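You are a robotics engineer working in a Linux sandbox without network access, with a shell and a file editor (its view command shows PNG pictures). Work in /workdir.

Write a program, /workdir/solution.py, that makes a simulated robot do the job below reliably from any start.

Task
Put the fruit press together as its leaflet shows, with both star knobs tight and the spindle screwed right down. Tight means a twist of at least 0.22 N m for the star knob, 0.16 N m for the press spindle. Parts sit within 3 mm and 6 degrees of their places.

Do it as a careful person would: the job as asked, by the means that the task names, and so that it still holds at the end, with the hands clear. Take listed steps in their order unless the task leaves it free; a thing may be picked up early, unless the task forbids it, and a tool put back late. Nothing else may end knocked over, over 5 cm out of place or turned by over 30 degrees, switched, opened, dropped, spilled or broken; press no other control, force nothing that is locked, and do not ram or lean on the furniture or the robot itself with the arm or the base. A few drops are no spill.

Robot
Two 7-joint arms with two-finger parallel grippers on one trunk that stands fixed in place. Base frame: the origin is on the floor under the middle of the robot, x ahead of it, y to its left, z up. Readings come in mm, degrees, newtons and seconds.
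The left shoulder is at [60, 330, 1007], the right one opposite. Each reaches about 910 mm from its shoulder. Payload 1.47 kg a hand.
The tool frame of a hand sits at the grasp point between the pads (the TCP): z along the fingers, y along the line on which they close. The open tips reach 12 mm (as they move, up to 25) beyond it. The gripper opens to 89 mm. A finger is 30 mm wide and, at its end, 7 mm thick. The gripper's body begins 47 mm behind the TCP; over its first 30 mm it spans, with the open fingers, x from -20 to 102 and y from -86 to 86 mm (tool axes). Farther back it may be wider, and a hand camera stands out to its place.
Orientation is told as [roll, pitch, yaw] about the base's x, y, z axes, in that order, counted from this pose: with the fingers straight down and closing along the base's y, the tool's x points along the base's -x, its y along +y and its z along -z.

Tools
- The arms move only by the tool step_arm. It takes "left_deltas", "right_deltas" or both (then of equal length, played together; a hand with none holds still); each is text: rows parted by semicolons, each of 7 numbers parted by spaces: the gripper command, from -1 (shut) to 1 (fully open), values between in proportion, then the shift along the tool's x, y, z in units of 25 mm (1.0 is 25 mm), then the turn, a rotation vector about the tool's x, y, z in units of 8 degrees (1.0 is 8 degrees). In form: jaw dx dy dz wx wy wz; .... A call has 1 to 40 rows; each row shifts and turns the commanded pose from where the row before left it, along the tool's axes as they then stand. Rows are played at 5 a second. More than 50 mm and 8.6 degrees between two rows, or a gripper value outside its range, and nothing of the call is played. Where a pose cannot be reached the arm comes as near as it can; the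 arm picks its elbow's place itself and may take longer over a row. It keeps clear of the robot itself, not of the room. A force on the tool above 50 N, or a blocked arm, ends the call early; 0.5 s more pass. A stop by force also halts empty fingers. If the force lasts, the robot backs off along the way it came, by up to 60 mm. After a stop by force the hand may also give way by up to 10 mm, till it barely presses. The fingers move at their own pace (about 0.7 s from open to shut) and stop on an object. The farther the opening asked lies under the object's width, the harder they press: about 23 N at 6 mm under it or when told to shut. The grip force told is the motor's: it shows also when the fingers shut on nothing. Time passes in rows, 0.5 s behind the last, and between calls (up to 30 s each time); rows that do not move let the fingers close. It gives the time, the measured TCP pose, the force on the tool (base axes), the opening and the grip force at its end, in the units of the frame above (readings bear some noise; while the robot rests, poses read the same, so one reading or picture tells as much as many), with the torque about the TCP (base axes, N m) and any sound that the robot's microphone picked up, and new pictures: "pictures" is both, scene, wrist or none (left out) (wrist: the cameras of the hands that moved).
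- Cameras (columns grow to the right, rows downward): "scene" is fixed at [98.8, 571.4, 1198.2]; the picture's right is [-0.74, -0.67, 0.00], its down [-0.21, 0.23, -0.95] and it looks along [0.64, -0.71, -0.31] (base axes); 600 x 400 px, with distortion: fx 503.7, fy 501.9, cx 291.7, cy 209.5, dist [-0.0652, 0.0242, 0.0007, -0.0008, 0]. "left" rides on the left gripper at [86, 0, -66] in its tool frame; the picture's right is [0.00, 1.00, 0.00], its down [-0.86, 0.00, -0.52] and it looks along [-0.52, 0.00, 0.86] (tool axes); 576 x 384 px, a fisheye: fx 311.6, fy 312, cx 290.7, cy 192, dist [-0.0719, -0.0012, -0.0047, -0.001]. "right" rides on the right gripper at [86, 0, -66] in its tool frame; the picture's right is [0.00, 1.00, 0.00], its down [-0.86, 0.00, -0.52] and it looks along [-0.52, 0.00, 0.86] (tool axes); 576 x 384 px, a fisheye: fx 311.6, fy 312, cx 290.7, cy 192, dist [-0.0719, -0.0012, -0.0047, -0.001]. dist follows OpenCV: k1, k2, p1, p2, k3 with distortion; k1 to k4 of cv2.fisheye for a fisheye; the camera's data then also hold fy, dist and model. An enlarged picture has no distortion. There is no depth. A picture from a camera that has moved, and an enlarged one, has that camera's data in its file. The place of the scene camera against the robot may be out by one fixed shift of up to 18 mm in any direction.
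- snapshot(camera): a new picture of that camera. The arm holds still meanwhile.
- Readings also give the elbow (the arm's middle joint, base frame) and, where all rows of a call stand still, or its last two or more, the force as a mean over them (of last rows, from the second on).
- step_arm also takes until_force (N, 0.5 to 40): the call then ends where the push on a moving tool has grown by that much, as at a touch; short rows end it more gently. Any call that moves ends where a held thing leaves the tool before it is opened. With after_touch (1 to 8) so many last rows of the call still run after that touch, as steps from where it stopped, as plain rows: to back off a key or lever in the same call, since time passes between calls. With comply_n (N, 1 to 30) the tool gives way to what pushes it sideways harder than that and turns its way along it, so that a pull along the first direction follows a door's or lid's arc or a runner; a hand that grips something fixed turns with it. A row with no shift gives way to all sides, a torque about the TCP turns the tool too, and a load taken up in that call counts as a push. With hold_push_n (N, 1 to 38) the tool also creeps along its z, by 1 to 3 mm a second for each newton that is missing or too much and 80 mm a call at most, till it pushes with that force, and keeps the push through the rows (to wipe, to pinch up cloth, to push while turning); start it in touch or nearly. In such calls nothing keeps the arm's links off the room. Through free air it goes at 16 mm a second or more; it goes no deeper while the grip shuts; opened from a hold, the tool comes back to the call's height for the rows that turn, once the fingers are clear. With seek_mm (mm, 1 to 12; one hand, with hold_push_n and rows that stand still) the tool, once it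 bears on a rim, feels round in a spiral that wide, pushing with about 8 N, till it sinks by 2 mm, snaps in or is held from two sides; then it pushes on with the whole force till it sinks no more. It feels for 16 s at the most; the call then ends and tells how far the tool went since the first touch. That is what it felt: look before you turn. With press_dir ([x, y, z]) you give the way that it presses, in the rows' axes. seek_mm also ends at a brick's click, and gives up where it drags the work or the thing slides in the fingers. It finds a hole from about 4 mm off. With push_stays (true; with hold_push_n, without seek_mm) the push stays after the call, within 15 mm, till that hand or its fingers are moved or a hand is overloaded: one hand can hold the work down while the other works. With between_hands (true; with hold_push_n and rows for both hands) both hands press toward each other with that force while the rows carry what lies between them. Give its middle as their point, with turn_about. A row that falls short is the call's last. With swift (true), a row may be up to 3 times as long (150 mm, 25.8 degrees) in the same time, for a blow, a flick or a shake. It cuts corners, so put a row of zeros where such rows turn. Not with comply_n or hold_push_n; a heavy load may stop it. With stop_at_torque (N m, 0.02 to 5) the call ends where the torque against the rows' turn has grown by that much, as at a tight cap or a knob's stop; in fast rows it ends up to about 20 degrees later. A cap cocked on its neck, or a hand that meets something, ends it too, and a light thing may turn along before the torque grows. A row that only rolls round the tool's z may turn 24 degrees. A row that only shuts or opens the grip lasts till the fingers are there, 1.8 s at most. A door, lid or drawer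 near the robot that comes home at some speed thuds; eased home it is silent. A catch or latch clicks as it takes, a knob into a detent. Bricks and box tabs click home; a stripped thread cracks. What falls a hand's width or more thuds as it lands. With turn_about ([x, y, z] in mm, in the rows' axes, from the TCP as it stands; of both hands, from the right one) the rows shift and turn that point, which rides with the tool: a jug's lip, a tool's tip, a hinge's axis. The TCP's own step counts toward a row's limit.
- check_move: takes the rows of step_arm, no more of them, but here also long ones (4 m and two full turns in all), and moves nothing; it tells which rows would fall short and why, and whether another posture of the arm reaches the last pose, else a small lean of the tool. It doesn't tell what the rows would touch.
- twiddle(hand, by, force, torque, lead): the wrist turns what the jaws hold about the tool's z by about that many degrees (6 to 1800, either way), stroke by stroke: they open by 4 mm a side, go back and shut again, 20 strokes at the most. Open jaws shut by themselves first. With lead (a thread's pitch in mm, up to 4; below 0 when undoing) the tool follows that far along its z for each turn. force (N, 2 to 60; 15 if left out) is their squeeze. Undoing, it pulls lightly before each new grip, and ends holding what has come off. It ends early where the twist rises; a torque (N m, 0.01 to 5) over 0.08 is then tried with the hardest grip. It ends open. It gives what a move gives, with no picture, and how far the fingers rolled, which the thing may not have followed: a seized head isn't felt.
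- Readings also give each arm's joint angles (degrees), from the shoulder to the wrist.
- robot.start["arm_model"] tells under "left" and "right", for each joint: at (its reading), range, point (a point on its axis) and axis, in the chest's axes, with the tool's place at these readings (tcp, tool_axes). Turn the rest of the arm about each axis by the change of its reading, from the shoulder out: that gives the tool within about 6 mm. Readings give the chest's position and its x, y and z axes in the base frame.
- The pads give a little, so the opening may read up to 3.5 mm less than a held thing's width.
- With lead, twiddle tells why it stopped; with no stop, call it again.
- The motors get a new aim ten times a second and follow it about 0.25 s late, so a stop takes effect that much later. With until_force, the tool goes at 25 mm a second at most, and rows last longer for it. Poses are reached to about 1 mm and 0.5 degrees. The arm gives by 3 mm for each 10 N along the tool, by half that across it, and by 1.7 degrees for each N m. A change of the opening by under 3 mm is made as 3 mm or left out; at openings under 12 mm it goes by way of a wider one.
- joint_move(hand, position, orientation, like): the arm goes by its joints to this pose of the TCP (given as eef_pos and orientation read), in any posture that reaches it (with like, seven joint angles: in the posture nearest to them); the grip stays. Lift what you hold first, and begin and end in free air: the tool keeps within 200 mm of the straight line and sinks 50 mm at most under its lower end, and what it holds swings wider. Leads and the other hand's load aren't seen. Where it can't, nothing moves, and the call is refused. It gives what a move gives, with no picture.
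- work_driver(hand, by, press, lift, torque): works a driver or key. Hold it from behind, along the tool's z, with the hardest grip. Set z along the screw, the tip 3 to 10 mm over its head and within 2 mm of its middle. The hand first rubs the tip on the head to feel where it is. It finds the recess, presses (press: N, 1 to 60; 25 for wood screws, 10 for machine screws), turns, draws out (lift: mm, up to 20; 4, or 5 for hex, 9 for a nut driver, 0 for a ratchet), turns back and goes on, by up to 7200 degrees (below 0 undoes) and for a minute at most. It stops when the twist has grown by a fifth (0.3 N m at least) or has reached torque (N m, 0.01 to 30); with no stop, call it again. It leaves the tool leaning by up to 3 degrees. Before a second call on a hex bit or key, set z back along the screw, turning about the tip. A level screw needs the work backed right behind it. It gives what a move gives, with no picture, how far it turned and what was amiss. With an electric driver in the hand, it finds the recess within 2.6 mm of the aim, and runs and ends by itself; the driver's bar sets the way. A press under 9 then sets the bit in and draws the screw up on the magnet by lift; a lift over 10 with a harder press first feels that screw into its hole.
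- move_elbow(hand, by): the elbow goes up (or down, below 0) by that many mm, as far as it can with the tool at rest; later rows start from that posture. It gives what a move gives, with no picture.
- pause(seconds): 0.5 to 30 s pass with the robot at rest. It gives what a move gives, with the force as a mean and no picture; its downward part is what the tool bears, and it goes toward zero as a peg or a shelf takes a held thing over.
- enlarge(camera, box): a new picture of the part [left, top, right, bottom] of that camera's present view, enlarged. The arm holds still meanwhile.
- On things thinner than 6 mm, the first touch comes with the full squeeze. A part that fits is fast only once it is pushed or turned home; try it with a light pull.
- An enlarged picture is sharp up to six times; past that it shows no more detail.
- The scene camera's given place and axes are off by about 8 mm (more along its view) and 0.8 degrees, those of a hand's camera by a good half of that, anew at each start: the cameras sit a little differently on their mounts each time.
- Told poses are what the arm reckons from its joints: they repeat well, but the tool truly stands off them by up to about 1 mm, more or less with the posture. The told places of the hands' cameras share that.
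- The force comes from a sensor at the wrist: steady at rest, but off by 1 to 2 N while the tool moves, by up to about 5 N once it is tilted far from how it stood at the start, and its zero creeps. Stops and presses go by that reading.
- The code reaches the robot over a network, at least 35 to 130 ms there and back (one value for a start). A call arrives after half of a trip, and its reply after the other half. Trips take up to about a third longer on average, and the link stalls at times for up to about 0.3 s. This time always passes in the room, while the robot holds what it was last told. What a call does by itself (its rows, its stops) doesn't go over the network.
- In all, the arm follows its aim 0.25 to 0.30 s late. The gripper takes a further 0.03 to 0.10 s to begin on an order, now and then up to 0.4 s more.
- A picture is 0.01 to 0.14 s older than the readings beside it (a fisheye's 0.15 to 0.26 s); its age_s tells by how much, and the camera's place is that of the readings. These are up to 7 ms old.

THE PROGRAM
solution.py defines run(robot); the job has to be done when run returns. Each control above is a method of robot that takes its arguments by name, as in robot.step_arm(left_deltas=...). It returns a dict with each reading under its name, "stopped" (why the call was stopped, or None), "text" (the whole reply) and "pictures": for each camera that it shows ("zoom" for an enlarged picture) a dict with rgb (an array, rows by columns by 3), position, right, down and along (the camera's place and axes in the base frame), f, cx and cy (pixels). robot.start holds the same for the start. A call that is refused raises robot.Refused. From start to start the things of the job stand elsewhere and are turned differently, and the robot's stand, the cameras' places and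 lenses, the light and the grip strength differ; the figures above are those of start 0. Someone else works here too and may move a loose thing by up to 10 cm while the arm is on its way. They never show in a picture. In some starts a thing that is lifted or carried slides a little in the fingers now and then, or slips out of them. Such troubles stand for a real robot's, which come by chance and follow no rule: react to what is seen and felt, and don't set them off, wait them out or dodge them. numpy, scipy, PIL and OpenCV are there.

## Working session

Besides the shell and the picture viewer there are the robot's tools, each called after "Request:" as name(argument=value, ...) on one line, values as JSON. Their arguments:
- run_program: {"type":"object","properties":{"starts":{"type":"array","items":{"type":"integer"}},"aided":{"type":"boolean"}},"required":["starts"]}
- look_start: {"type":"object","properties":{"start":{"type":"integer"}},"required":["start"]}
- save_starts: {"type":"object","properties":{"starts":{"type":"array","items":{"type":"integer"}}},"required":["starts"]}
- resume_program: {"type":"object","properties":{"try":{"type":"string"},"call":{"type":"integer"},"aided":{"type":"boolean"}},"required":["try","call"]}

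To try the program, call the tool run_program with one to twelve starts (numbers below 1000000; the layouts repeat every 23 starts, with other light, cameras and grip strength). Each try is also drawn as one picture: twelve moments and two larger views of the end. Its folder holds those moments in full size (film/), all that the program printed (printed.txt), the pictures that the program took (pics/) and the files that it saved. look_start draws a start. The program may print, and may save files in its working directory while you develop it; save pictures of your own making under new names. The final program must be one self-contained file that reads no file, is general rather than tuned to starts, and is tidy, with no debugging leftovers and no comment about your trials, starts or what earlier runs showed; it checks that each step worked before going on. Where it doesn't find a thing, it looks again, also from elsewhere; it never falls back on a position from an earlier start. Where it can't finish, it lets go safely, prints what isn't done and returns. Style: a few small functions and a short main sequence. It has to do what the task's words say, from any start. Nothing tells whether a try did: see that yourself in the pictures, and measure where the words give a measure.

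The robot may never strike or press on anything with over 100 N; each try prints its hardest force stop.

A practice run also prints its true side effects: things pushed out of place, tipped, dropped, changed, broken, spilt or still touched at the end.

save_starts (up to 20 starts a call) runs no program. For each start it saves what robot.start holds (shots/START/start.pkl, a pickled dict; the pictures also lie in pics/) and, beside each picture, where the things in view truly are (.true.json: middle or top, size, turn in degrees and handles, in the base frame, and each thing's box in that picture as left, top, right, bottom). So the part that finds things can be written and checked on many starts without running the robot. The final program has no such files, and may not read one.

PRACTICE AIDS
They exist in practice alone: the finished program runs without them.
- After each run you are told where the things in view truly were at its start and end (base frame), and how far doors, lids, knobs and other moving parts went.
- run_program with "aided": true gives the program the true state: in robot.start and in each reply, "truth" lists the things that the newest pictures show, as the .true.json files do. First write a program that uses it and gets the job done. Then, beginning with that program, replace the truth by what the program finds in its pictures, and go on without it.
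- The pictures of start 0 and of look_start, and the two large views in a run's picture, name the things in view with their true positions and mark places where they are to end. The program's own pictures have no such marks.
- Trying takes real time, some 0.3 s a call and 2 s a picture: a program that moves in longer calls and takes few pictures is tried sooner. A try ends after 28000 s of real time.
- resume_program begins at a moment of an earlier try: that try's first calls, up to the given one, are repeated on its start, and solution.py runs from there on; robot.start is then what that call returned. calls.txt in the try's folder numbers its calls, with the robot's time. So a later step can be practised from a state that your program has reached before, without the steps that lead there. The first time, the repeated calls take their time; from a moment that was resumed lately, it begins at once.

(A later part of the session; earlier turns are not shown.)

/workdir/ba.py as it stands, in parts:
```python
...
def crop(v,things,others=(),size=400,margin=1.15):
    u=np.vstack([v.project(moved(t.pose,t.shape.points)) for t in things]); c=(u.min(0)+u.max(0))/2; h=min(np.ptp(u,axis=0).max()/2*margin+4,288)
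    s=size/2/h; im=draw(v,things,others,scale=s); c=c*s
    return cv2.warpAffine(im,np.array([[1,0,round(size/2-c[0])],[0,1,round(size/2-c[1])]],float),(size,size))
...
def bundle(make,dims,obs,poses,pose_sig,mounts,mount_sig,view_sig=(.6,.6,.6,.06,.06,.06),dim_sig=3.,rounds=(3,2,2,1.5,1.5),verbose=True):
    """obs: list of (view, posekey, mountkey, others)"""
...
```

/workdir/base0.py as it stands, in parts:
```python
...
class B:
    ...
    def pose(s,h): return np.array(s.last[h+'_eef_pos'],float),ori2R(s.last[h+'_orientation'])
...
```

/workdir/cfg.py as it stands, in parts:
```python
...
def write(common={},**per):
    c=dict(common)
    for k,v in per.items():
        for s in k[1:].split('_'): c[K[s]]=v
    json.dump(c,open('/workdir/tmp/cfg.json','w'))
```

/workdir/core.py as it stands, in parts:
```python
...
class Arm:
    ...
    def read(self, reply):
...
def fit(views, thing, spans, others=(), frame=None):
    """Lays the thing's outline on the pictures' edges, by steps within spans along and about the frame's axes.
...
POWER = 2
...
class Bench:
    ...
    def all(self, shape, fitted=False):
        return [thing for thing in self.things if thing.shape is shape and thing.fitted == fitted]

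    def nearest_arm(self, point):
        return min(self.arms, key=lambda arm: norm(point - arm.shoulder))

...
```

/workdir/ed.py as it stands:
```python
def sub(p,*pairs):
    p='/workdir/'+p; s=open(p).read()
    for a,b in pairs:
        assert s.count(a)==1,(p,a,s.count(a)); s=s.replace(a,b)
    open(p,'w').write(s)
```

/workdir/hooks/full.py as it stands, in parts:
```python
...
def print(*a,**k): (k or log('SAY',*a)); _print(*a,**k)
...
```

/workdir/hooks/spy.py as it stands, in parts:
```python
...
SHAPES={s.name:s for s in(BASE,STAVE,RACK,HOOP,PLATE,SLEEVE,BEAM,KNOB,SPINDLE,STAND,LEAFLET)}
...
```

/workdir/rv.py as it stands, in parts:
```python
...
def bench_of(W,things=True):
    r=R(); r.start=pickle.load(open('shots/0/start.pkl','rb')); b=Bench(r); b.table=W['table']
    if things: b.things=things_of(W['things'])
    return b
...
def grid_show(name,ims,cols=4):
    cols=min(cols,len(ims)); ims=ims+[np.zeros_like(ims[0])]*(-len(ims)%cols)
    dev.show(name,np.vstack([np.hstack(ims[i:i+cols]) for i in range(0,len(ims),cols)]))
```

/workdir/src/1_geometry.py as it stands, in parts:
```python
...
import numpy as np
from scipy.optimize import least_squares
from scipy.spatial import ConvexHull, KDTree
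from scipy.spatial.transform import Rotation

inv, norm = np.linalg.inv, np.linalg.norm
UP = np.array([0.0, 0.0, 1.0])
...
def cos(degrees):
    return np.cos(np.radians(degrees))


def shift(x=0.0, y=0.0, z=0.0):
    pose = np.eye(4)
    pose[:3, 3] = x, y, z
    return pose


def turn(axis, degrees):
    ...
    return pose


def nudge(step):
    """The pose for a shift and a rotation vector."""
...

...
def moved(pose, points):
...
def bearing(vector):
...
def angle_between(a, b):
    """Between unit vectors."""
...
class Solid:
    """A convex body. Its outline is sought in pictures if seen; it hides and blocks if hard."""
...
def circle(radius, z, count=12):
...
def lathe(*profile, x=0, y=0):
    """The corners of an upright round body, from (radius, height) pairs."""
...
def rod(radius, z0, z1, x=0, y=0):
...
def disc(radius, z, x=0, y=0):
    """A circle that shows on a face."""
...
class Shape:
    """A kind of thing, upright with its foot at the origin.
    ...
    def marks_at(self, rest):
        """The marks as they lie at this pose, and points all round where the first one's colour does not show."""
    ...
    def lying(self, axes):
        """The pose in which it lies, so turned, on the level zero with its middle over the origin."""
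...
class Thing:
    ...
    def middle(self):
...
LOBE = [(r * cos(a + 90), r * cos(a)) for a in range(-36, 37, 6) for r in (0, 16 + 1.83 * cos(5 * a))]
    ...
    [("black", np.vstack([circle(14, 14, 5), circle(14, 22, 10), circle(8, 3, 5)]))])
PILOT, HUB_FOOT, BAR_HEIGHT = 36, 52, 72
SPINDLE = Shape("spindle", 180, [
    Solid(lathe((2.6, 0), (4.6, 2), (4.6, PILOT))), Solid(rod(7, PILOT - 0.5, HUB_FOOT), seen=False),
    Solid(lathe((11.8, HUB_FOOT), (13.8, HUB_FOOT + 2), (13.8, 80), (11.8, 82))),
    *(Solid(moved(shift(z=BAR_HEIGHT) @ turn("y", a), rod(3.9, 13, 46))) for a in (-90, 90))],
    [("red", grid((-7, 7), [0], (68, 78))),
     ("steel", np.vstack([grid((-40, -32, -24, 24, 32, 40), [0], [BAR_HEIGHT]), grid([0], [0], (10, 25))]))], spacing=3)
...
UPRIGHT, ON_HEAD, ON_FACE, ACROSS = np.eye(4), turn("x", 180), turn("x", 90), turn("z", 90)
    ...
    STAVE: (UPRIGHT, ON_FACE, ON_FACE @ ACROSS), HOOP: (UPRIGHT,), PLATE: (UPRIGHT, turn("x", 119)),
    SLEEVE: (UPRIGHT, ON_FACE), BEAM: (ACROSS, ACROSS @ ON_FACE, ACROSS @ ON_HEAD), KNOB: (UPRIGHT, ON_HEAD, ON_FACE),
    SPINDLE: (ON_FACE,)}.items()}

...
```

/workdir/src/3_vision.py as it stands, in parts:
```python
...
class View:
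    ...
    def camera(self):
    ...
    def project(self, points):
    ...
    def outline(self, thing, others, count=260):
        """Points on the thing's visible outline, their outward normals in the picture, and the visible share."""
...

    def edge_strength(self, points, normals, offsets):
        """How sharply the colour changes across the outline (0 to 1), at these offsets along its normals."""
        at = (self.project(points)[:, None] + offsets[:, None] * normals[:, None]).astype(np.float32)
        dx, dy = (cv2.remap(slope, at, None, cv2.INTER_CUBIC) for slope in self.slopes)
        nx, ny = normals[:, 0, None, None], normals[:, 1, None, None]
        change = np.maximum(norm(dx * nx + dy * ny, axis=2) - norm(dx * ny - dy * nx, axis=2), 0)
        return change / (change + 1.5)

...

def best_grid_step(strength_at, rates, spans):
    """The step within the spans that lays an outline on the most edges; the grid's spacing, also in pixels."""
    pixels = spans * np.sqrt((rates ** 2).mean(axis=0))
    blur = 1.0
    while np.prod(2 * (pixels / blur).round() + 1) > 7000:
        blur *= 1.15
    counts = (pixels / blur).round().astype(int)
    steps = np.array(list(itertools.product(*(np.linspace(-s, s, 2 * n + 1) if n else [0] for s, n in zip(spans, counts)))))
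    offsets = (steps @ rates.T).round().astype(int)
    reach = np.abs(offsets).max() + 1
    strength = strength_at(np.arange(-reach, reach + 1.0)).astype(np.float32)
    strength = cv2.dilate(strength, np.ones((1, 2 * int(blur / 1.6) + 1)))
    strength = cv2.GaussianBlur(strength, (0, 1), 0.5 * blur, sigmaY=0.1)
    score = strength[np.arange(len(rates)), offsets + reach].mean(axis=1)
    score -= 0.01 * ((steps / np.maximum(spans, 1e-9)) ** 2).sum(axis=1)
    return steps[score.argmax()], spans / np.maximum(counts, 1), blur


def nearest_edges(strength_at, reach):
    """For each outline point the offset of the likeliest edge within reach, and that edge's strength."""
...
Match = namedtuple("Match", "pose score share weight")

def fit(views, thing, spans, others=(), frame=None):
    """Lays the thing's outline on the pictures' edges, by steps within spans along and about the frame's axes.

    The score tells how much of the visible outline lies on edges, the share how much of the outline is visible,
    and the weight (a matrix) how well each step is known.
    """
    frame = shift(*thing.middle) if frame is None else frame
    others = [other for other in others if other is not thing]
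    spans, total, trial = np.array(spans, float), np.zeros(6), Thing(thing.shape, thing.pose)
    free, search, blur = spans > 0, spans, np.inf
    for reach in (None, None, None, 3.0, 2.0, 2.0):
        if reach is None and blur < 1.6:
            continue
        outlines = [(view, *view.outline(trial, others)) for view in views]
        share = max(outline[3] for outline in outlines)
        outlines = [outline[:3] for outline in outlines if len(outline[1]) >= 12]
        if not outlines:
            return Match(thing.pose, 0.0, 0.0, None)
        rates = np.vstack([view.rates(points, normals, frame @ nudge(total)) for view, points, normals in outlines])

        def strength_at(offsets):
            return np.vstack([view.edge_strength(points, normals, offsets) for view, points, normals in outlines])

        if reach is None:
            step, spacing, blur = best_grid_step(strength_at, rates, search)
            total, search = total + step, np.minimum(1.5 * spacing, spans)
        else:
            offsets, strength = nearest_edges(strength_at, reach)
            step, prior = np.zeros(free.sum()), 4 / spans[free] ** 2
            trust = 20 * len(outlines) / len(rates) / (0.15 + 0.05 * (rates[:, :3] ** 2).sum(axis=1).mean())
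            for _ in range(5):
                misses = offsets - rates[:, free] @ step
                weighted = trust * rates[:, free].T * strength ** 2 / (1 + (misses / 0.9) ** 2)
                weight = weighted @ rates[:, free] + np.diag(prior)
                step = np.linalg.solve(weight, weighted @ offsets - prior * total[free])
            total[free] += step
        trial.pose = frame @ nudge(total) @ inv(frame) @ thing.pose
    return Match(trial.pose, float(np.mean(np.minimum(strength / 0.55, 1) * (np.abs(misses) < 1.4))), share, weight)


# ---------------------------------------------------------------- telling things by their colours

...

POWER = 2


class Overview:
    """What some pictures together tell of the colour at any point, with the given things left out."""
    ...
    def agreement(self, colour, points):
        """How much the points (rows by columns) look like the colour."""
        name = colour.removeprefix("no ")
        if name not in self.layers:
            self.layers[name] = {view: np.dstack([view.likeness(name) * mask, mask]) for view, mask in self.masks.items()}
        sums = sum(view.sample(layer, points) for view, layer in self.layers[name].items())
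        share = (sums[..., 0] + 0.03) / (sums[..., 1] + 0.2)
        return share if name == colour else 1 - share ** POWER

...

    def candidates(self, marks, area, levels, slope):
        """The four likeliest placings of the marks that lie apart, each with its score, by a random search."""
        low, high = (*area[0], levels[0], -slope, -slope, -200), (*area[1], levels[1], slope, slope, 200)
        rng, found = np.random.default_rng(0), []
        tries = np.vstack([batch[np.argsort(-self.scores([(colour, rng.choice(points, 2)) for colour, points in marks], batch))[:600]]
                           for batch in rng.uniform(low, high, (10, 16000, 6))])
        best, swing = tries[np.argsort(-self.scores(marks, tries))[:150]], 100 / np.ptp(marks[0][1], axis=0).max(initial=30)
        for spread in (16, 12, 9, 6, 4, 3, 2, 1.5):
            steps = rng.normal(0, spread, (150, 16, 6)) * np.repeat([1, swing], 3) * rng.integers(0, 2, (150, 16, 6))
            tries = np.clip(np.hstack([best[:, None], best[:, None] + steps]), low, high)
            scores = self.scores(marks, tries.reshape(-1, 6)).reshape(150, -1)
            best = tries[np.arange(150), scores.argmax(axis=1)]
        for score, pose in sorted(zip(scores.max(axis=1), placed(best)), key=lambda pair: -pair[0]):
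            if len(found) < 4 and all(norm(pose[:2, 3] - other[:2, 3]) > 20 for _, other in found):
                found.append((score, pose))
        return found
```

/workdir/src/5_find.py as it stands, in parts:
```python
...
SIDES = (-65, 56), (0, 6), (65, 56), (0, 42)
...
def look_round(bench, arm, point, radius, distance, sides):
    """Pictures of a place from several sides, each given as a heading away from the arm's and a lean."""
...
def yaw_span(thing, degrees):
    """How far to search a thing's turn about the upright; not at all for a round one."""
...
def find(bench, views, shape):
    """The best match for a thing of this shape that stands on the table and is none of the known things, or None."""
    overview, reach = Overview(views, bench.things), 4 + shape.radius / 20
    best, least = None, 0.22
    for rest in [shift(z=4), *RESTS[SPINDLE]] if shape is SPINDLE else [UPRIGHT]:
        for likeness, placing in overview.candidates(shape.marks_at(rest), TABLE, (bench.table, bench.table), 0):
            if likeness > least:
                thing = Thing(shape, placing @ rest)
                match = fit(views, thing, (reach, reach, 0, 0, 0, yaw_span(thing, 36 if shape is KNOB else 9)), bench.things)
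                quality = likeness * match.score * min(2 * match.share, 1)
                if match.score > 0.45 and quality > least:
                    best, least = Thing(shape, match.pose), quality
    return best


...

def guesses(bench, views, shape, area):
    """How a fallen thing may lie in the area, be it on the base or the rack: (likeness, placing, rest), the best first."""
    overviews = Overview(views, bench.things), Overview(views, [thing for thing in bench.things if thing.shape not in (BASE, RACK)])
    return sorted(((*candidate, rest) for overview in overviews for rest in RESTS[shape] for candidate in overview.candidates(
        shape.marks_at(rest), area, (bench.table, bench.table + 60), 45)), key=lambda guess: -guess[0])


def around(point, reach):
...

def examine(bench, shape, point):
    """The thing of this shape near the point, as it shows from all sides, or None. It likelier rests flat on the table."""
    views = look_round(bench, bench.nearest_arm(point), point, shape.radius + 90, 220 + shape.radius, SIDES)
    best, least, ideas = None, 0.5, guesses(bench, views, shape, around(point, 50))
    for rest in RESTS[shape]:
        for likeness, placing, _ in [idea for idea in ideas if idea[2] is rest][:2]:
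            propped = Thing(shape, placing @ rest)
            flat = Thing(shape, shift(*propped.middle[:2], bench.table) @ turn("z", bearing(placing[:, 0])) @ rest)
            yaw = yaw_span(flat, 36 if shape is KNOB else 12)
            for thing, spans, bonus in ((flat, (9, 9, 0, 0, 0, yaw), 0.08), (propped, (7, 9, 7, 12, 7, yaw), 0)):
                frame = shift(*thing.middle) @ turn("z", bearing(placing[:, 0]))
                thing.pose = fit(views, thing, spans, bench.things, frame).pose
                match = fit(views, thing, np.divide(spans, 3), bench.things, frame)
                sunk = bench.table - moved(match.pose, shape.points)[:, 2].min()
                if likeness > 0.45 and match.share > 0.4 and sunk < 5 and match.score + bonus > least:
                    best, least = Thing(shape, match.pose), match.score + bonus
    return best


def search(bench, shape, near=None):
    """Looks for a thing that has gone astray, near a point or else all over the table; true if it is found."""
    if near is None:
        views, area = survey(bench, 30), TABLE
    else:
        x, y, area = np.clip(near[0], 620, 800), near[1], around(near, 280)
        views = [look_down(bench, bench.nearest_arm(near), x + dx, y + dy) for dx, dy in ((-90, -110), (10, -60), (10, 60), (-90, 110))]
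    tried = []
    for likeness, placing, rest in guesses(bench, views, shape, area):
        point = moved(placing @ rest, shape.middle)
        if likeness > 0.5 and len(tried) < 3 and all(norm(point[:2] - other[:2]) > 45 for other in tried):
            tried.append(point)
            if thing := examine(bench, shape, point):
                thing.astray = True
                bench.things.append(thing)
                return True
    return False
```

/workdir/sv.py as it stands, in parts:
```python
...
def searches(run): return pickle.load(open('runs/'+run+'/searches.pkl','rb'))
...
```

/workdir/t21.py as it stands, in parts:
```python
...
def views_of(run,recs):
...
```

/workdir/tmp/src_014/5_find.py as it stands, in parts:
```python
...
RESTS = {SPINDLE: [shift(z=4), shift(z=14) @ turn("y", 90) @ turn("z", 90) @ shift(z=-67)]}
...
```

```bash
cd /workdir; python - <<'E'
from ed import sub
sub('src/5_find.py',("best, least = None, 0.22","best, least = None, 0.33"),("if match.score > 0.45 and quality > least:","if match.score > 0.52 and quality > least:"))
s=open('src/5_find.py').read(); a=s.index('def examine'); b=s.index('def search')
s=s[:a]+'''def examine(bench, shape, point):
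    """How well a thing of this shape shows near the point from all sides, and that thing. It likelier lies level than propped."""
    views = look_round(bench, bench.nearest_arm(point), point, shape.radius + 90, 220 + shape.radius, SIDES)
    ideas, best = guesses(bench, views, shape, around(point, 50)), (0, None)
    for likeness, placing, rest in [idea for rest in RESTS[shape] for idea in [idea for idea in ideas if idea[2] is rest][:3]]:
        frame, swing = shift(*moved(placing @ rest, shape.middle)) @ turn("z", bearing(placing[:, 0])), 500 / shape.radius
        level = Thing(shape, frame @ shift(*-moved(rest, shape.middle)) @ rest)
        for thing, spans, bonus in ((level, (7, 7, 9, 0, 0, yaw_span(level, 1.5 * swing)), 0.04),
                                    (Thing(shape, placing @ rest), (4, 6, 6, swing, 1.5 * swing, swing), 0)):
            thing.pose = fit(views, thing, spans, bench.things, frame).pose
            match = fit(views, thing, np.divide(spans, 3), bench.things, frame)
            sunk = bench.table - moved(match.pose, shape.points)[:, 2].min()
            DEBUG.append((likeness, match.score, match.share, sunk, bonus, match.pose))
            if likeness > 0.45 and match.share > 0.4 and sunk < 5 and match.score + bonus > best[0]:
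                best = match.score + bonus, Thing(shape, match.pose)
    return best


DEBUG = []


'''+s[b:]
open('src/5_find.py','w').write(s)
E
python build.py; cat > t28.py <<'E'
"""examine on recorded close views: python t28.py run[:ids] [POWER=..]"""
from sv import *
for a in sys.argv[1:]:
    if '=' in a: k,v=a.split('='); setattr(core,k,float(v)); continue
    run=a.split(':')[0]; ids=a.split(':')[1].split(',') if ':' in a else None
    for i,c in enumerate(searches(run)):
        if np.ptp(c['area'],axis=0)[0]>110 or (ids and str(i) not in ids): continue
        shape=SHAPES[c['shape']]; b=bench_of(c); close=views_of('runs/'+run,c['views']); t0=time.time(); p=np.r_[np.mean(c['area'],axis=0),760]
        core.look_round=lambda *a:close; core.DEBUG.clear(); sc,th=examine(b,shape,p)
        tr=[t for t in c['truth'] if norm(np.array(t['centre'][:2])-p[:2])<75]; D=core.DEBUG
        s='%s %d %s'%(run[4:],i,shape.name[-5:])
        if th:
            d=[x for x in D if x[5] is th.pose][0]; s+=' like %.2f/%.2f score %.2f %s at %s up %s'%(d[0],max(x[0] for x in D),d[1],'level' if d[4] else 'prop',th.middle.round().astype(int),th.pose[2,:3].round(2))
            far=[x[1] for x in D if norm(moved(x[5],shape.middle)-th.middle)>4 or abs(x[5][:3,2]@th.pose[:3,2])<.98]; s+=' n%d next %.2f'%(len(D)-len(far),max(far+[0]))
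            if tr: t=min(tr,key=lambda t:norm(th.middle-t['centre'])); s+=' ERR %.1f tilt %.0f/%.0f'%(norm(th.middle-t['centre']),angle_between(th.pose[:3,2],UP),t['tilt'])
        print(s,'truth' if tr else 'notruth','%.0fs'%(time.time()-t0),flush=True)
E
(python t28.py 017_start{0,2,3} 017_start5:1,3,4 017_start{6,7} 017_start9:17,19,20,22,24,26 > tmp/a.txt & python t28.py 017_start8 017_start10:0,9,35,36,37,39 017_start11:21,23,25  > tmp/b.txt; wait); cat tmp/a.txt tmp/b.txt
```

```text
start0 1 plate like 0.63/0.75 score 0.81 prop at [819  76 782] up [-0.02 -0.    1.  ] n6 next 0.46 ERR 0.5 tilt 1/0 truth 11s
start0 3 leeve like 0.76/0.85 score 0.51 level at [661 230 750] up [0. 1. 0.] n1 next 0.49 notruth 13s
start2 1 stave like 0.90/0.90 score 0.70 prop at [786 108 756] up [ 1.    0.03 -0.  ] n6 next 0.54 ERR 3.8 tilt 90/90 truth 16s
start2 3 leeve like 0.74/0.74 score 0.50 level at [982 102 753] up [0. 1. 0.] n4 next 0.36 notruth 9s
start3 1 stave like 0.86/0.87 score 1.00 prop at [574 174 755] up [0.04 0.98 0.21] n4 next 0.65 ERR 0.5 tilt 78/102 truth 14s
start3 3 stave like 0.85/0.87 score 0.92 level at [707 174 796] up [0. 0. 1.] n3 next 0.57 ERR 0.7 tilt 0/0 truth 11s
start5 1 stave like 0.77/0.82 score 0.86 level at [ 675 -101  811] up [0. 0. 1.] n2 next 0.54 ERR 1.2 tilt 0/0 truth 14s
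start5 3 leeve like 0.51/0.74 score 0.37 prop at [ 445 -595  775] up [-0.59 -0.73  0.35] n2 next 0.33 notruth 10s
start5 4 leeve like 0.70/0.71 score 0.39 level at [ 464 -360  748] up [0. 1. 0.] n1 next 0.29 notruth 11s
start6 1 indle like 0.86/0.86 score 0.82 prop at [ 582 -578  755] up [-0.16  0.99 -0.02] n4 next 0.40 notruth 7s
start7 1 stave like 0.83/0.85 score 0.77 prop at [ 608 -108  769] up [0.4  0.81 0.42] n2 next 0.48 ERR 4.3 tilt 65/65 truth 18s
start7 3 stave like 0.83/0.83 score 0.73 prop at [587 160 757] up [ 0.02  0.97 -0.22] n4 next 0.52 ERR 1.0 tilt 103/103 truth 14s
start9 17 plate like 0.78/0.78 score 0.78 level at [878 137 784] up [0. 0. 1.] n6 next 0.26 ERR 2.3 tilt 0/0 truth 12s
start9 19 leeve like 0.60/0.64 score 0.24 level at [619 -46 773] up [0. 1. 0.] n1 next 0.26 notruth 12s
start9 20 leeve like 0.80/0.80 score 0.57 prop at [ 987 -352  769] up [0.28 0.89 0.37] n2 next 0.42 notruth 5s
start9 22 sbeam like 0.88/0.88 score 0.99 level at [ 532 -112  754] up [ 0.  0. -1.] n2 next 0.85 ERR 0.4 tilt 180/180 truth 11s
start9 24  knob like 0.73/0.74 score 0.46 level at [ 595 -188  762] up [0. 1. 0.] n1 next 0.50 notruth 10s
start9 26  knob like 0.57/0.57 score 0.26 level at [465 -26 764] up [0. 1. 0.] n2 next 0.26 notruth 9s
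start8 1 stave like 0.77/0.81 score 0.70 level at [658  70 810] up [0. 0. 1.] n2 next 0.39 ERR 2.2 tilt 0/0 truth 15s
start8 2 stave like 0.62/0.63 score 0.65 level at [ 711 -191  759] up [0. 1. 0.] n1 next 0.64 notruth 17s
start8 4 stave like 0.87/0.87 score 0.75 level at [597  86 754] up [1. 0. 0.] n2 next 0.54 ERR 2.8 tilt 90/90 truth 20s
start8 6 stave like 0.84/0.86 score 0.77 level at [597  87 754] up [1. 0. 0.] n4 next 0.51 ERR 2.2 tilt 90/90 truth 14s
start8 8 stave like 0.89/0.89 score 0.74 prop at [675 -15 795] up [ 1.    0.05 -0.03] n2 next 0.63 ERR 3.1 tilt 92/90 truth 13s
start8 10 stave like 0.87/0.87 score 0.85 prop at [756 178 754] up [0.1  0.96 0.24] n4 next 0.67 ERR 2.8 tilt 76/104 truth 13s
start8 12 stave like 0.86/0.87 score 0.87 prop at [661 133 763] up [-0.06  0.98 -0.18] n2 next 0.64 ERR 1.7 tilt 101/79 truth 15s
start8 14 stave like 0.85/0.87 score 0.82 level at [633  65 768] up [0. 1. 0.] n3 next 0.46 ERR 1.3 tilt 90/90 truth 17s
start8 16 stave like 0.84/0.85 score 0.88 level at [704 118 769] up [0. 1. 0.] n6 next 0.56 ERR 3.2 tilt 90/92 truth 16s
start8 18 stave like 0.86/0.86 score 0.69 prop at [635 217 767] up [ 0.52  0.86 -0.  ] n4 next 0.63 ERR 2.4 tilt 90/90 truth 13s
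start8 20 stave like 0.81/0.81 score 0.81 prop at [569 149 765] up [0.8  0.54 0.27] n3 next 0.59 ERR 4.2 tilt 75/105 truth 12s
start10 9 hoop like 0.81/0.81 score 0.92 prop at [717  12 795] up [ 0.24 -0.02  0.97] n1 next 0.62 ERR 2.0 tilt 14/14 truth 6s
start10 35 leeve like 0.69/0.73 score 0.40 level at [ 881 -151  807] up [0. 1. 0.] n1 next 0.65 notruth 9s
start10 36 leeve like 0.70/0.70 score 0.40 level at [365 -73 792] up [0. 1. 0.] n2 next 0.42 notruth 6s
start10 37 leeve like 0.77/0.77 score 0.40 level at [671  34 819] up [0. 0. 1.] n1 next 0.34 ERR 13.8 tilt 0/0 truth 8s
start10 39 leeve like 0.68/0.69 score 0.36 level at [ 443 -395  781] up [0. 1. 0.] n1 next 0.36 notruth 7s
start11 21 leeve like 0.82/0.82 score 0.84 level at [614 -47 770] up [0. 0. 1.] n2 next 0.61 ERR 1.0 tilt 0/0 truth 9s
start11 23 sbeam like 0.86/0.86 score 0.94 level at [566 -94 753] up [ 0.  0. -1.] n2 next 0.72 ERR 1.0 tilt 180/180 truth 8s
start11 25  knob like 0.76/0.76 score 0.61 prop at [ 667 -541  756] up [0.64 0.77 0.01] n4 next 0.41 notruth 7s
```

```bash
cd /workdir; python - <<'E'
from ed import sub
s=open('src/3_vision.py').read(); a=s.index('def fit(views'); b=s.index('# ---------------------------------------------------------------- telling')
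s=s[:a]+'''def fit(views, thing, spans, others=(), frame=None):
    """Lays the thing's outline on the pictures' edges, by steps within spans along and about the frame's axes.

    Each of several pictures may be a little displaced. The score tells how much of the visible outline lies on edges,
    the share how much of the outline is visible, and the weight (a matrix) how well each step is known.
    """
    frame = shift(*thing.middle) if frame is None else frame
    others = [other for other in others if other is not thing]
    slips = [(len(views) > 1) * SLIP * view.f / norm(thing.middle - view.camera[:3, 3]) for view in views]
    spans, trial = np.r_[spans, np.repeat(slips, 2)], Thing(thing.shape, thing.pose)
    total, free, search, blur = np.zeros(len(spans)), spans > 0, spans[:6], np.inf
    for reach in (None, None, None, 3.0, 3.0, 2.0, 2.0):
        if reach is None and blur < 1.6 + max(slips) / 2:
            continue
        points, normals, shares = zip(*(view.outline(trial, others) for view in views))
        sideways = block_diag(*normals)
        if len(sideways) < 12:
            return Match(thing.pose, 0.0, 0.0, None)
        rates = np.hstack([np.vstack([view.rates(*outline, frame @ nudge(total[:6]))
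                                      for view, *outline in zip(views, points, normals)]), sideways])

        def strength_at(offsets):
            return np.vstack([view.edge_strength(*outline, offsets) for view, *outline
                              in zip(views, points, normals, total[6:].reshape(-1, 2)) if len(outline[0])])

        if reach is None:
            step, spacing, blur = best_grid_step(strength_at, rates[:, :6], search, 1 + max(slips) / 2)
            total[:6], search = total[:6] + step, np.minimum(1.5 * spacing, spans[:6])
        else:
            offsets, strength = nearest_edges(strength_at, reach)
            step, prior = np.zeros(free.sum()), 4 / spans[free] ** 2
            trust = 20 * len(views) / len(rates) / (0.15 + 0.05 * (rates[:, :3] ** 2).sum(axis=1).mean())
            for _ in range(5):
                misses = offsets - rates[:, free] @ step
                weighted = trust * rates[:, free].T * strength ** 2 / (1 + (misses / 0.9) ** 2)
                weight = weighted @ rates[:, free] + np.diag(prior)
                step = np.linalg.solve(weight, weighted @ offsets - prior * total[free])
            total[free] += step
        trial.pose = frame @ nudge(total[:6]) @ inv(frame) @ thing.pose
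    return Match(trial.pose, float(np.mean(np.minimum(strength / 0.55, 1) * (np.abs(misses) < 1.4))), max(shares), weight)


SLIP = 1.0


'''+s[b:]
open('src/3_vision.py','w').write(s)
sub('src/3_vision.py',
('''    def edge_strength(self, points, normals, offsets):''','''    def edge_strength(self, points, normals, slip, offsets):'''),
("at = (self.project(points)[:, None] + offsets","at = (self.project(points)[:, None] + slip + offsets"),
("def best_grid_step(strength_at, rates, spans):","def best_grid_step(strength_at, rates, spans, blur):"),
("    blur = 1.0\n",""))
sub('src/1_geometry.py',("from scipy.optimize","from scipy.linalg import block_diag\nfrom scipy.optimize"))
E
python build.py; (python t28.py 017_start{0,2,3} 017_start5:1,4 017_start{6,7} 017_start9:19,20,24 017_start11:21,25  > tmp/a.txt & python t28.py 017_start8 017_start10:35,37  > tmp/b.txt; wait); cat tmp/a.txt tmp/b.txt
```

```text
start0 1 plate like 0.75/0.75 score 0.84 prop at [819  77 783] up [-0.01 -0.01  1.  ] n6 next 0.46 ERR 0.7 tilt 1/0 truth 8s
start0 3 leeve like 0.85/0.85 score 0.53 prop at [662 229 757] up [-0.31  0.95  0.1 ] n3 next 0.47 notruth 7s
start2 1 stave like 0.90/0.90 score 0.96 level at [786 107 752] up [1. 0. 0.] n5 next 0.69 ERR 1.1 tilt 90/90 truth 11s
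start2 3 leeve like 0.74/0.74 score 0.46 level at [984 102 753] up [0. 1. 0.] n2 next 0.44 notruth 9s
start3 1 stave like 0.86/0.87 score 1.00 prop at [574 174 755] up [0.04 0.98 0.21] n4 next 0.66 ERR 0.7 tilt 78/102 truth 10s
start3 3 stave like 0.85/0.87 score 0.97 level at [707 174 797] up [0. 0. 1.] n2 next 0.66 ERR 0.9 tilt 0/0 truth 10s
start5 1 stave like 0.77/0.82 score 0.92 level at [ 676 -101  812] up [0. 0. 1.] n2 next 0.73 ERR 0.7 tilt 0/0 truth 13s
start5 4 leeve like 0.70/0.71 score 0.40 level at [ 465 -361  749] up [0. 1. 0.] n1 next 0.30 notruth 8s
start6 1 indle like 0.86/0.86 score 0.88 prop at [ 582 -578  755] up [-0.18  0.98 -0.02] n4 next 0.34 notruth 5s
start7 1 stave like 0.83/0.85 score 0.90 prop at [ 609 -109  768] up [0.4  0.82 0.42] n2 next 0.59 ERR 3.1 tilt 65/65 truth 15s
start7 3 stave like 0.83/0.83 score 0.87 prop at [587 160 758] up [ 0.05  0.97 -0.22] n4 next 0.64 ERR 1.3 tilt 103/103 truth 11s
start9 19 leeve like 0.60/0.64 score 0.32 prop at [635 -46 778] up [-0.26  0.8  -0.55] n1 next 0.25 notruth 10s
start9 20 leeve like 0.80/0.80 score 0.58 prop at [ 989 -352  766] up [0.28 0.88 0.38] n2 next 0.42 notruth 6s
start9 24  knob like 0.73/0.74 score 0.47 level at [ 593 -189  759] up [ 0.  0. -1.] n4 next 0.50 notruth 13s
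start11 21 leeve like 0.82/0.82 score 0.92 level at [614 -47 770] up [0. 0. 1.] n2 next 0.78 ERR 0.8 tilt 0/0 truth 11s
start11 25  knob like 0.76/0.76 score 0.71 prop at [ 667 -541  756] up [ 0.67  0.74 -0.  ] n2 next 0.48 notruth 9s
start8 1 stave like 0.77/0.81 score 0.94 level at [657  70 812] up [0. 0. 1.] n3 next 0.36 ERR 1.5 tilt 0/0 truth 11s
start8 2 stave like 0.62/0.63 score 0.64 level at [ 710 -191  760] up [0. 1. 0.] n1 next 0.64 notruth 10s
start8 4 stave like 0.87/0.87 score 0.95 level at [596  86 751] up [1. 0. 0.] n2 next 0.69 ERR 1.4 tilt 90/90 truth 15s
start8 6 stave like 0.84/0.86 score 0.91 prop at [596  87 752] up [ 1.   -0.02 -0.  ] n4 next 0.53 ERR 0.9 tilt 90/90 truth 14s
start8 8 stave like 0.75/0.89 score 0.97 prop at [674 -15 798] up [ 1.    0.   -0.01] n2 next 0.74 ERR 1.8 tilt 91/90 truth 12s
start8 10 stave like 0.87/0.87 score 0.98 prop at [756 178 755] up [0.13 0.96 0.25] n5 next 0.66 ERR 1.7 tilt 76/104 truth 12s
start8 12 stave like 0.86/0.87 score 0.83 prop at [660 134 764] up [-0.1   0.95 -0.29] n1 next 0.77 ERR 3.3 tilt 107/79 truth 13s
start8 14 stave like 0.85/0.87 score 0.88 level at [633  65 767] up [0. 1. 0.] n2 next 0.79 ERR 1.0 tilt 90/90 truth 14s
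start8 16 stave like 0.84/0.85 score 0.88 level at [704 118 768] up [0. 1. 0.] n5 next 0.82 ERR 2.8 tilt 90/92 truth 12s
start8 18 stave like 0.86/0.86 score 0.96 level at [634 217 765] up [0. 1. 0.] n3 next 0.80 ERR 1.5 tilt 90/90 truth 11s
start8 20 stave like 0.81/0.81 score 0.81 prop at [569 149 764] up [-0.8   0.54 -0.27] n3 next 0.58 ERR 4.1 tilt 106/105 truth 13s
start10 35 leeve like 0.69/0.73 score 0.40 level at [ 881 -151  807] up [0. 1. 0.] n1 next 0.60 notruth 9s
start10 37 leeve like 0.77/0.77 score 0.43 level at [671  34 819] up [0. 0. 1.] n1 next 0.33 ERR 13.8 tilt 0/0 truth 10s
```

```bash
cd /workdir; cat > t29.py <<'E'
"""overlay of examine results: python t29.py run:id ..."""
from sv import *
ims=[]
for a in sys.argv[1:]:
    run,i=a.split(':'); c=searches(run)[int(i)]
    shape=SHAPES[c['shape']]; b=bench_of(c); close=views_of('runs/'+run,c['views']); p=np.r_[np.mean(c['area'],axis=0),760]
    core.look_round=lambda *a:close; sc,th=examine(b,shape,p)
    ims+=[crop(v,[th],b.things,size=260,margin=1.7) for v in close]
grid_show('f',ims,4)
E
python t29.py 017_start0:3 017_start9:24 017_start11:25 017_start10:37
```

```text
(no output)
```

View /workdir/tmp/f.png

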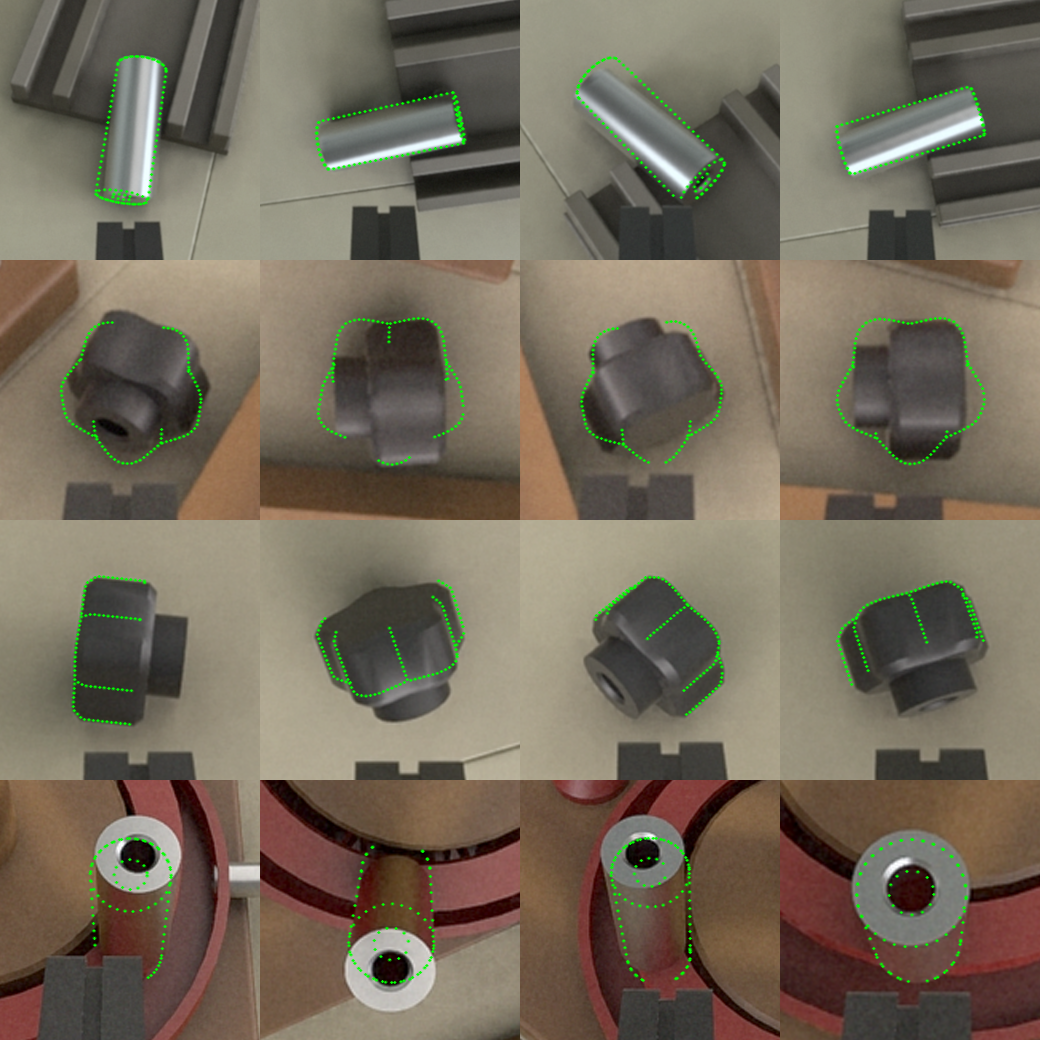

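```bash
cd /workdir; sed -n 50,80p ba.py; cat > t30.py <<'E'
from sv import *
def make(hub=9.8,z0=8.3,c0=10.5,s0=.89,c1=22.8,top=25.2,r=16,a=1.83):
    L=[(q * cos(t + 90), q * cos(t)) for t in range(-36, 37, 6) for q in (0, r + a * cos(5 * t))]
    return Shape("star knob", 72, [Solid(rod(hub,0,z0+.5)), disc(4,0), Solid(lathe((12.2, z0-.5), (13.9, c0-.5), (13.9, c1+.5), (12.2, top+.6)), seen=False)] + [
    Solid(moved(turn("z", t), [(scale * x, scale * y, z) for x, y in L for scale, z in profile]), not hard, hard)
    for t in range(0, 360, 72)
    for profile, hard in ((((s0,z0),(1, c0), (1, c1), (0.89, top)), False), (((s0-.02,z0-.4),(0.98, c0-.3), (0.98, c1+.2), (0.87, top+.4)), True))],[("black",circle(14,14,5))])
K=make(); obs=[]; poses={}; mounts={}; V=[]
for a,(x,y) in (('017_start9:24',(594,-188)),('017_start11:25',(667,-541))):
    run,i=a.split(':'); c=searches(run)[int(i)]; b=bench_of(c); close=views_of('runs/'+run,c['views']); res=[]
    for yaw in range(0,360,30):
      for spin in (0,36):
        th=Thing(K,shift(x,y,b.table)@turn('z',yaw)@K.lying(ON_FACE@turn('z',spin))); m=fit(close,th,(5,5,3,0,0,20),b.things); th.pose=m.pose; m=fit(close,th,(2,2,2,15,15,5),b.things); res.append((m.score,yaw,spin,m.pose))
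    res.sort(key=lambda r:-r[0]); print([(round(r[0],2),r[1],r[2]) for r in res[:6]],res[0][3][2]); poses[a]=res[0][3]; mounts[a]=close[0].arm.mount; obs+=[(v,a,a,[]) for v in close]
out=bundle(make,dict(hub=9.8,z0=8.3,c0=10.5,c1=22.8,top=25.2,r=16,a=1.83),obs,poses,(2,2,2,5,5,5),mounts,(0,)*6,dim_sig=1.)
K=make(**out[0]) if isinstance(out[0],dict) else K
grid_show('f',[crop(v,[Thing(K,out[1][p])],[],size=260,margin=1.4) for v,p,_,_ in obs],4)
E
python t30.py
```

```text
            if len(tags)<10: continue
            N=tags[:,4:6]; Lp=pts(shape,tags); P=moved(T,Lp); u=v.project(P)
            off,st=nearest_edges(lambda o:v.edge_strength(P,N,o),reach)
            J=np.zeros((len(P),len(sig)))
            for k in range(n): J[:,k]=10*((v.project(moved(T,pts(shapes[k],tags)))-u)*N).sum(1)
            J[:,n+a:n+a+6]=v.rates(P,N,T); Jc=-v.rates(P,N,v.camera); J[:,n+b:n+b+6]=Jc; J[:,n+c:n+c+6]=Jc
            rows.append(sp.csr_matrix(J)); rhs.append(off); W.append(st**2)
        J=sp.vstack(rows); r=np.concatenate(rhs); W=np.concatenate(W); cur=np.r_[th-th0,X]; d=np.zeros(len(sig))
        for _ in range(6):
            w=W/(1+((r-J@d)/.7)**2)
            H=(J.T@J.multiply(w[:,None])).toarray()+np.diag(1/sig**2); d=np.linalg.solve(H,J.T@(w*r)-cur/sig**2)
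        th+=d[:n]; X+=d[n:]
        if verbose: print(reach,'med',np.median(abs(r-J@d)).round(2),'inl',(abs(r-J@d)<1).mean().round(2))
    sd=np.sqrt(np.diag(np.linalg.inv(H)))
    if verbose: print({k:f'{t:.2f}±{s:.2f}' for k,t,s in zip(names,th,sd)})
    for i,(v,p,m,_) in enumerate(obs):
        a,b,c=state(i); v.arm.mount=mounts[m]@nudge(X[b:b+6])@nudge(X[c:c+6])
    return (make(**dict(zip(names,th))),{p:poses[p]@nudge(X[6*i:6*i+6]) for i,p in enumerate(pk)},
            {m:mounts[m]@nudge(X[6*(len(pk)+i):][:6]) for i,m in enumerate(mk)},X[6*(len(pk)+len(mk)):].reshape(-1,6))
[(0.79, 30, 36), (0.79, 0, 36), (0.63, 30, 0), (0.62, 0, 0), (0.46, 90, 0), (0.44, 120, 36)] [  0.57   0.82  -0.06 757.86]
[(0.81, 120, 0), (0.8, 60, 0), (0.8, 90, 36), (0.8, 60, 36), (0.54, 90, 0), (0.44, 0, 0)] [ -0.49   0.87   0.   755.5 ]Traceback (most recent call last):
  File "/workdir/t30.py", line 15, in <module>
    out=bundle(make,dict(hub=9.8,z0=8.3,c0=10.5,c1=22.8,top=25.2,r=16,a=1.83),obs,poses,(2,2,2,5,5,5),mounts,(0,)*6,dim_sig=1.)
  File "/workdir/ba.py", line 52, in bundle
    off,st=nearest_edges(lambda o:v.edge_strength(P,N,o),reach)
           ~~~~~~~~~~~~~^^^^^^^^^^^^^^^^^^^^^^^^^^^^^^^^^^^^^^^
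  File "/workdir/core.py", line 631, in nearest_edges
    strength = strength_at(offsets)
  File "/workdir/ba.py", line 52, in <lambda>
    off,st=nearest_edges(lambda o:v.edge_strength(P,N,o),reach)
                                  ~~~~~~~~~~~~~~~^^^^^^^
TypeError: View.edge_strength() missing 1 required positional argument: 'offsets'
```

```bash
cd /workdir; sed -i 's/v.edge_strength(P,N,o)/v.edge_strength(P,N,0,o)/' ba.py; python t30.py
```

```text
[(0.79, 30, 36), (0.79, 0, 36), (0.63, 30, 0), (0.62, 0, 0), (0.46, 90, 0), (0.44, 120, 36)] [  0.57   0.82  -0.06 757.86]
[(0.81, 120, 0), (0.8, 60, 0), (0.8, 90, 36), (0.8, 60, 36), (0.54, 90, 0), (0.44, 0, 0)] [ -0.49   0.87   0.   755.5 ]
3 med 0.28 inl 0.77
2 med 0.28 inl 0.78
2 med 0.26 inl 0.79
1.5 med 0.26 inl 0.79
1.5 med 0.25 inl 0.79
{'hub': '9.79±0.08', 'z0': '7.95±0.13', 'c0': '10.17±0.24', 'c1': '22.90±0.21', 'top': '24.83±0.11', 'r': '15.96±0.07', 'a': '1.71±0.07'}
```

View /workdir/tmp/f.png

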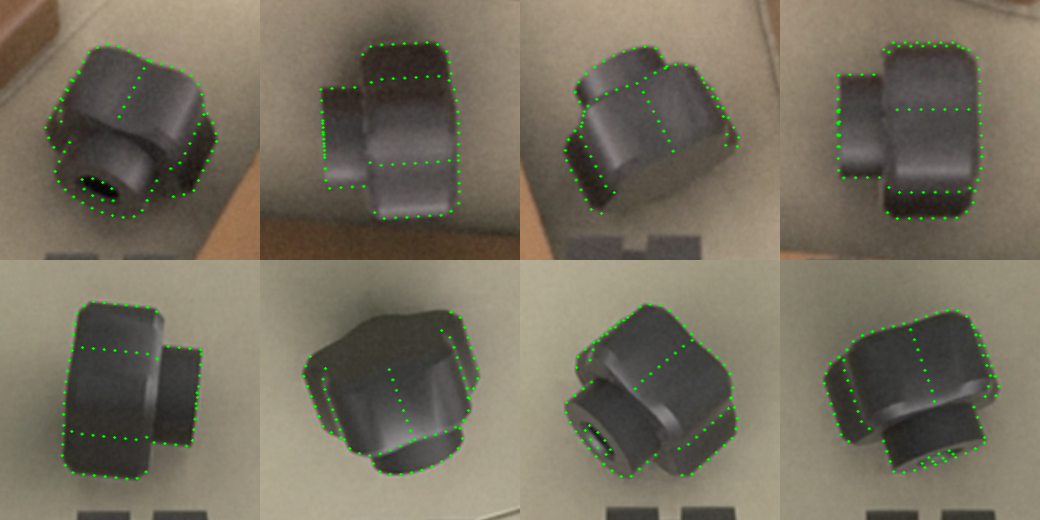

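```bash
cd /workdir; python - <<'E'
from ed import sub
s=open('src/1_geometry.py').read(); a=s.index('LOBE = '); b=s.index('PILOT, HUB_FOOT')
s=s[:a]+'''LOBE = [(r * cos(a + 90), r * cos(a)) for a in range(-36, 37, 6) for r in (0, 16 + 1.8 * cos(5 * a))]
KNOB = Shape("star knob", 72, [
    Solid(rod(9.8, 0, 8.5)), disc(4, 0), Solid(lathe((12.2, 7.5), (13.9, 9.7), (13.9, 23.3), (12.2, 25.6)), seen=False),
    *(Solid(moved(turn("z", a), [(scale * x, scale * y, z) for x, y in LOBE for scale, z in profile]), not hard, hard)
      for a in range(0, 360, 72) for profile, hard in ((((0.89, 8), (1, 10.2), (1, 22.8), (0.89, 25)), False),
                                                       (((0.87, 7.6), (0.98, 9.9), (0.98, 23), (0.87, 25.4)), True)))],
    [("black", np.vstack([circle(14, 11, 7), circle(14, 22, 7), circle(7, 2, 5)]))])
'''+s[b:]
open('src/1_geometry.py','w').write(s)
sub('src/1_geometry.py',("KNOB: (UPRIGHT, ON_HEAD, ON_FACE),\n    SPINDLE","KNOB: (UPRIGHT, ON_HEAD, ON_FACE, ON_FACE @ turn(\"z\", 36)),\n    SPINDLE"))
sub('src/3_vision.py',
("def candidates(self, marks, area, levels, slope):","def candidates(self, marks, area, levels, slope, apart):"),
('"""The four likeliest placings of the marks that lie apart, each with its score, by a random search."""','"""The four likeliest placings of the marks that lie so far apart, each with its score, by a random search."""'),
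('''            if len(found) < 4 and all(norm(pose[:2, 3] - other[:2, 3]) > 20 for _, other in found):''','''            if len(found) < 4 and all(cdist(moved(pose, marks[0][1]), moved(other, marks[0][1])).min(axis=1).max() > apart
                                      for _, other in found):'''),
("POWER = 2\n\n\n",""),("share ** POWER","share ** 2"),("SLIP = 1.0\n\n\n",""),(" * SLIP * view.f"," * view.f"))
sub('src/1_geometry.py',("from scipy.spatial.transform","from scipy.spatial.distance import cdist\nfrom scipy.spatial.transform"))
s=open('src/5_find.py').read(); a=s.index('def guesses'); b=s.index('def examine')
s=s[:a]+'''def guesses(bench, views, shape, area, apart):
    """How a fallen thing may lie in the area, on the table or on other things: (likeness, placing, rest), the best first."""
    found = []
    for covering, height in ((bench.things, 25), ([thing for thing in bench.things if thing.shape is shape], 190)):
        overview = Overview(views, covering)
        found += [(*candidate, rest) for rest in RESTS[shape] for candidate in overview.candidates(
            shape.marks_at(rest), area, (bench.table, bench.table + height), 45, apart)]
    return sorted(found, key=lambda guess: -guess[0])


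'''+s[b:]
s=s.replace("guesses(bench, views, shape, around(point, 50))","guesses(bench, views, shape, (point[:2] - 45, point[:2] + 45), 7)").replace("(bench.table, bench.table), 0):","(bench.table, bench.table), 0, 20):").replace("is rest][:3]]","is rest][:4]]")
open('src/5_find.py','w').write(s)
E
python build.py; (python t28.py 017_start{0,2,3} 017_start5:1,4 017_start{6,7} 017_start9:17,19,20,24 017_start11:21,25  > tmp/a.txt & python t28.py 017_start8 017_start10:35,37  > tmp/b.txt; wait); cat tmp/a.txt tmp/b.txt
```

```text
start0 1 plate like 0.76/0.76 score 0.80 level at [819  77 782] up [0. 0. 1.] n6 next 0.23 ERR 0.3 tilt 0/0 truth 8s
start0 3 leeve like 0.83/0.85 score 0.67 prop at [661 228 756] up [ 0.3   0.94 -0.17] n6 next 0.42 notruth 12s
start2 1 stave like 0.90/0.90 score 0.96 level at [786 107 752] up [1. 0. 0.] n8 next 0.72 ERR 1.1 tilt 90/90 truth 15s
start2 3 leeve like 0.69/0.79 score 0.29 level at [1003  115  883] up [0. 0. 1.] n1 next 0.29 notruth 10s
start3 1 stave like 0.86/0.88 score 1.00 prop at [574 174 755] up [0.04 0.98 0.21] n8 next 0.67 ERR 0.6 tilt 78/102 truth 12s
start3 3 stave like 0.85/0.87 score 0.98 level at [707 174 797] up [0. 0. 1.] n4 next 0.64 ERR 1.2 tilt 0/0 truth 8s
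start5 1 stave like 0.76/0.76 score 0.92 level at [ 676 -101  812] up [0. 0. 1.] n2 next 0.56 ERR 0.7 tilt 0/0 truth 15s
start5 4 leeve like 0.71/0.71 score 0.36 level at [ 454 -405  851] up [0. 1. 0.] n1 next 0.33 notruth 10s
start6 1 indle like 0.83/0.87 score 0.88 prop at [ 582 -578  755] up [-0.18  0.98 -0.03] n8 next 0.00 notruth 4s
start7 1 stave like 0.83/0.84 score 0.99 prop at [ 610 -110  765] up [-0.1   0.9   0.42] n6 next 0.66 ERR 0.7 tilt 65/65 truth 18s
start7 3 stave like 0.82/0.82 score 0.88 prop at [587 160 758] up [ 0.2   0.95 -0.22] n6 next 0.59 ERR 1.3 tilt 103/103 truth 14s
start9 17 plate like 0.78/0.78 score 0.92 prop at [878 136 783] up [-0.01 -0.01  1.  ] n8 next 0.21 ERR 1.4 tilt 1/0 truth 12s
start9 19 leeve like 0.72/0.75 score 0.38 level at [578 -79 933] up [0. 1. 0.] n1 next 0.36 notruth 14s
start9 20 leeve like 0.79/0.80 score 0.66 level at [ 941 -331  752] up [0. 1. 0.] n6 next 0.35 notruth 10s
start9 24  knob like 0.73/0.74 score 0.79 prop at [ 591 -188  758] up [ 0.56  0.83 -0.07] n15 next 0.55 notruth 27s
start11 21 leeve like 0.83/0.83 score 0.92 level at [614 -47 770] up [0. 0. 1.] n1 next 0.65 ERR 0.8 tilt 0/0 truth 12s
start11 25  knob like 0.74/0.74 score 0.79 prop at [ 667 -541  757] up [ 0.67  0.74 -0.  ] n6 next 0.46 notruth 19s
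start8 1 stave like 0.77/0.77 score 0.94 level at [657  70 812] up [0. 0. 1.] n4 next 0.38 ERR 1.5 tilt 0/0 truth 15s
start8 2 stave like 0.62/0.63 score 0.62 level at [ 701 -191  760] up [0. 1. 0.] n1 next 0.63 notruth 15s
start8 4 stave like 0.87/0.87 score 0.95 level at [596  86 751] up [1. 0. 0.] n3 next 0.79 ERR 1.4 tilt 90/90 truth 15s
start8 6 stave like 0.85/0.86 score 0.93 level at [596  87 752] up [1. 0. 0.] n6 next 0.54 ERR 0.8 tilt 90/90 truth 14s
start8 8 stave like 0.88/0.89 score 0.97 level at [675 -15 797] up [1. 0. 0.] n10 next 0.64 ERR 1.8 tilt 90/90 truth 15s
start8 10 stave like 0.87/0.88 score 0.96 prop at [756 178 754] up [0.13 0.96 0.25] n5 next 0.75 ERR 2.3 tilt 76/104 truth 13s
start8 12 stave like 0.87/0.88 score 0.84 prop at [661 133 762] up [0.31 0.92 0.23] n7 next 0.77 ERR 1.4 tilt 77/79 truth 18s
start8 14 stave like 0.83/0.87 score 0.88 level at [633  65 767] up [0. 1. 0.] n10 next 0.76 ERR 1.0 tilt 90/90 truth 17s
start8 16 stave like 0.84/0.85 score 0.88 level at [704 117 768] up [0. 1. 0.] n10 next 0.56 ERR 2.9 tilt 90/92 truth 16s
start8 18 stave like 0.85/0.87 score 0.96 level at [634 217 765] up [0. 1. 0.] n10 next 0.69 ERR 1.5 tilt 90/90 truth 11s
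start8 20 stave like 0.81/0.82 score 0.81 prop at [569 149 764] up [0.8  0.54 0.27] n4 next 0.80 ERR 4.0 tilt 74/105 truth 14s
start10 35 leeve like 0.81/0.81 score 0.71 level at [ 871 -132  750] up [0. 1. 0.] n7 next 0.50 notruth 11s
start10 37 leeve like 0.73/0.78 score 0.59 prop at [655  52 759] up [-0.7  -0.7   0.15] n1 next 0.91 ERR 77.2 tilt 81/0 truth 16s
```

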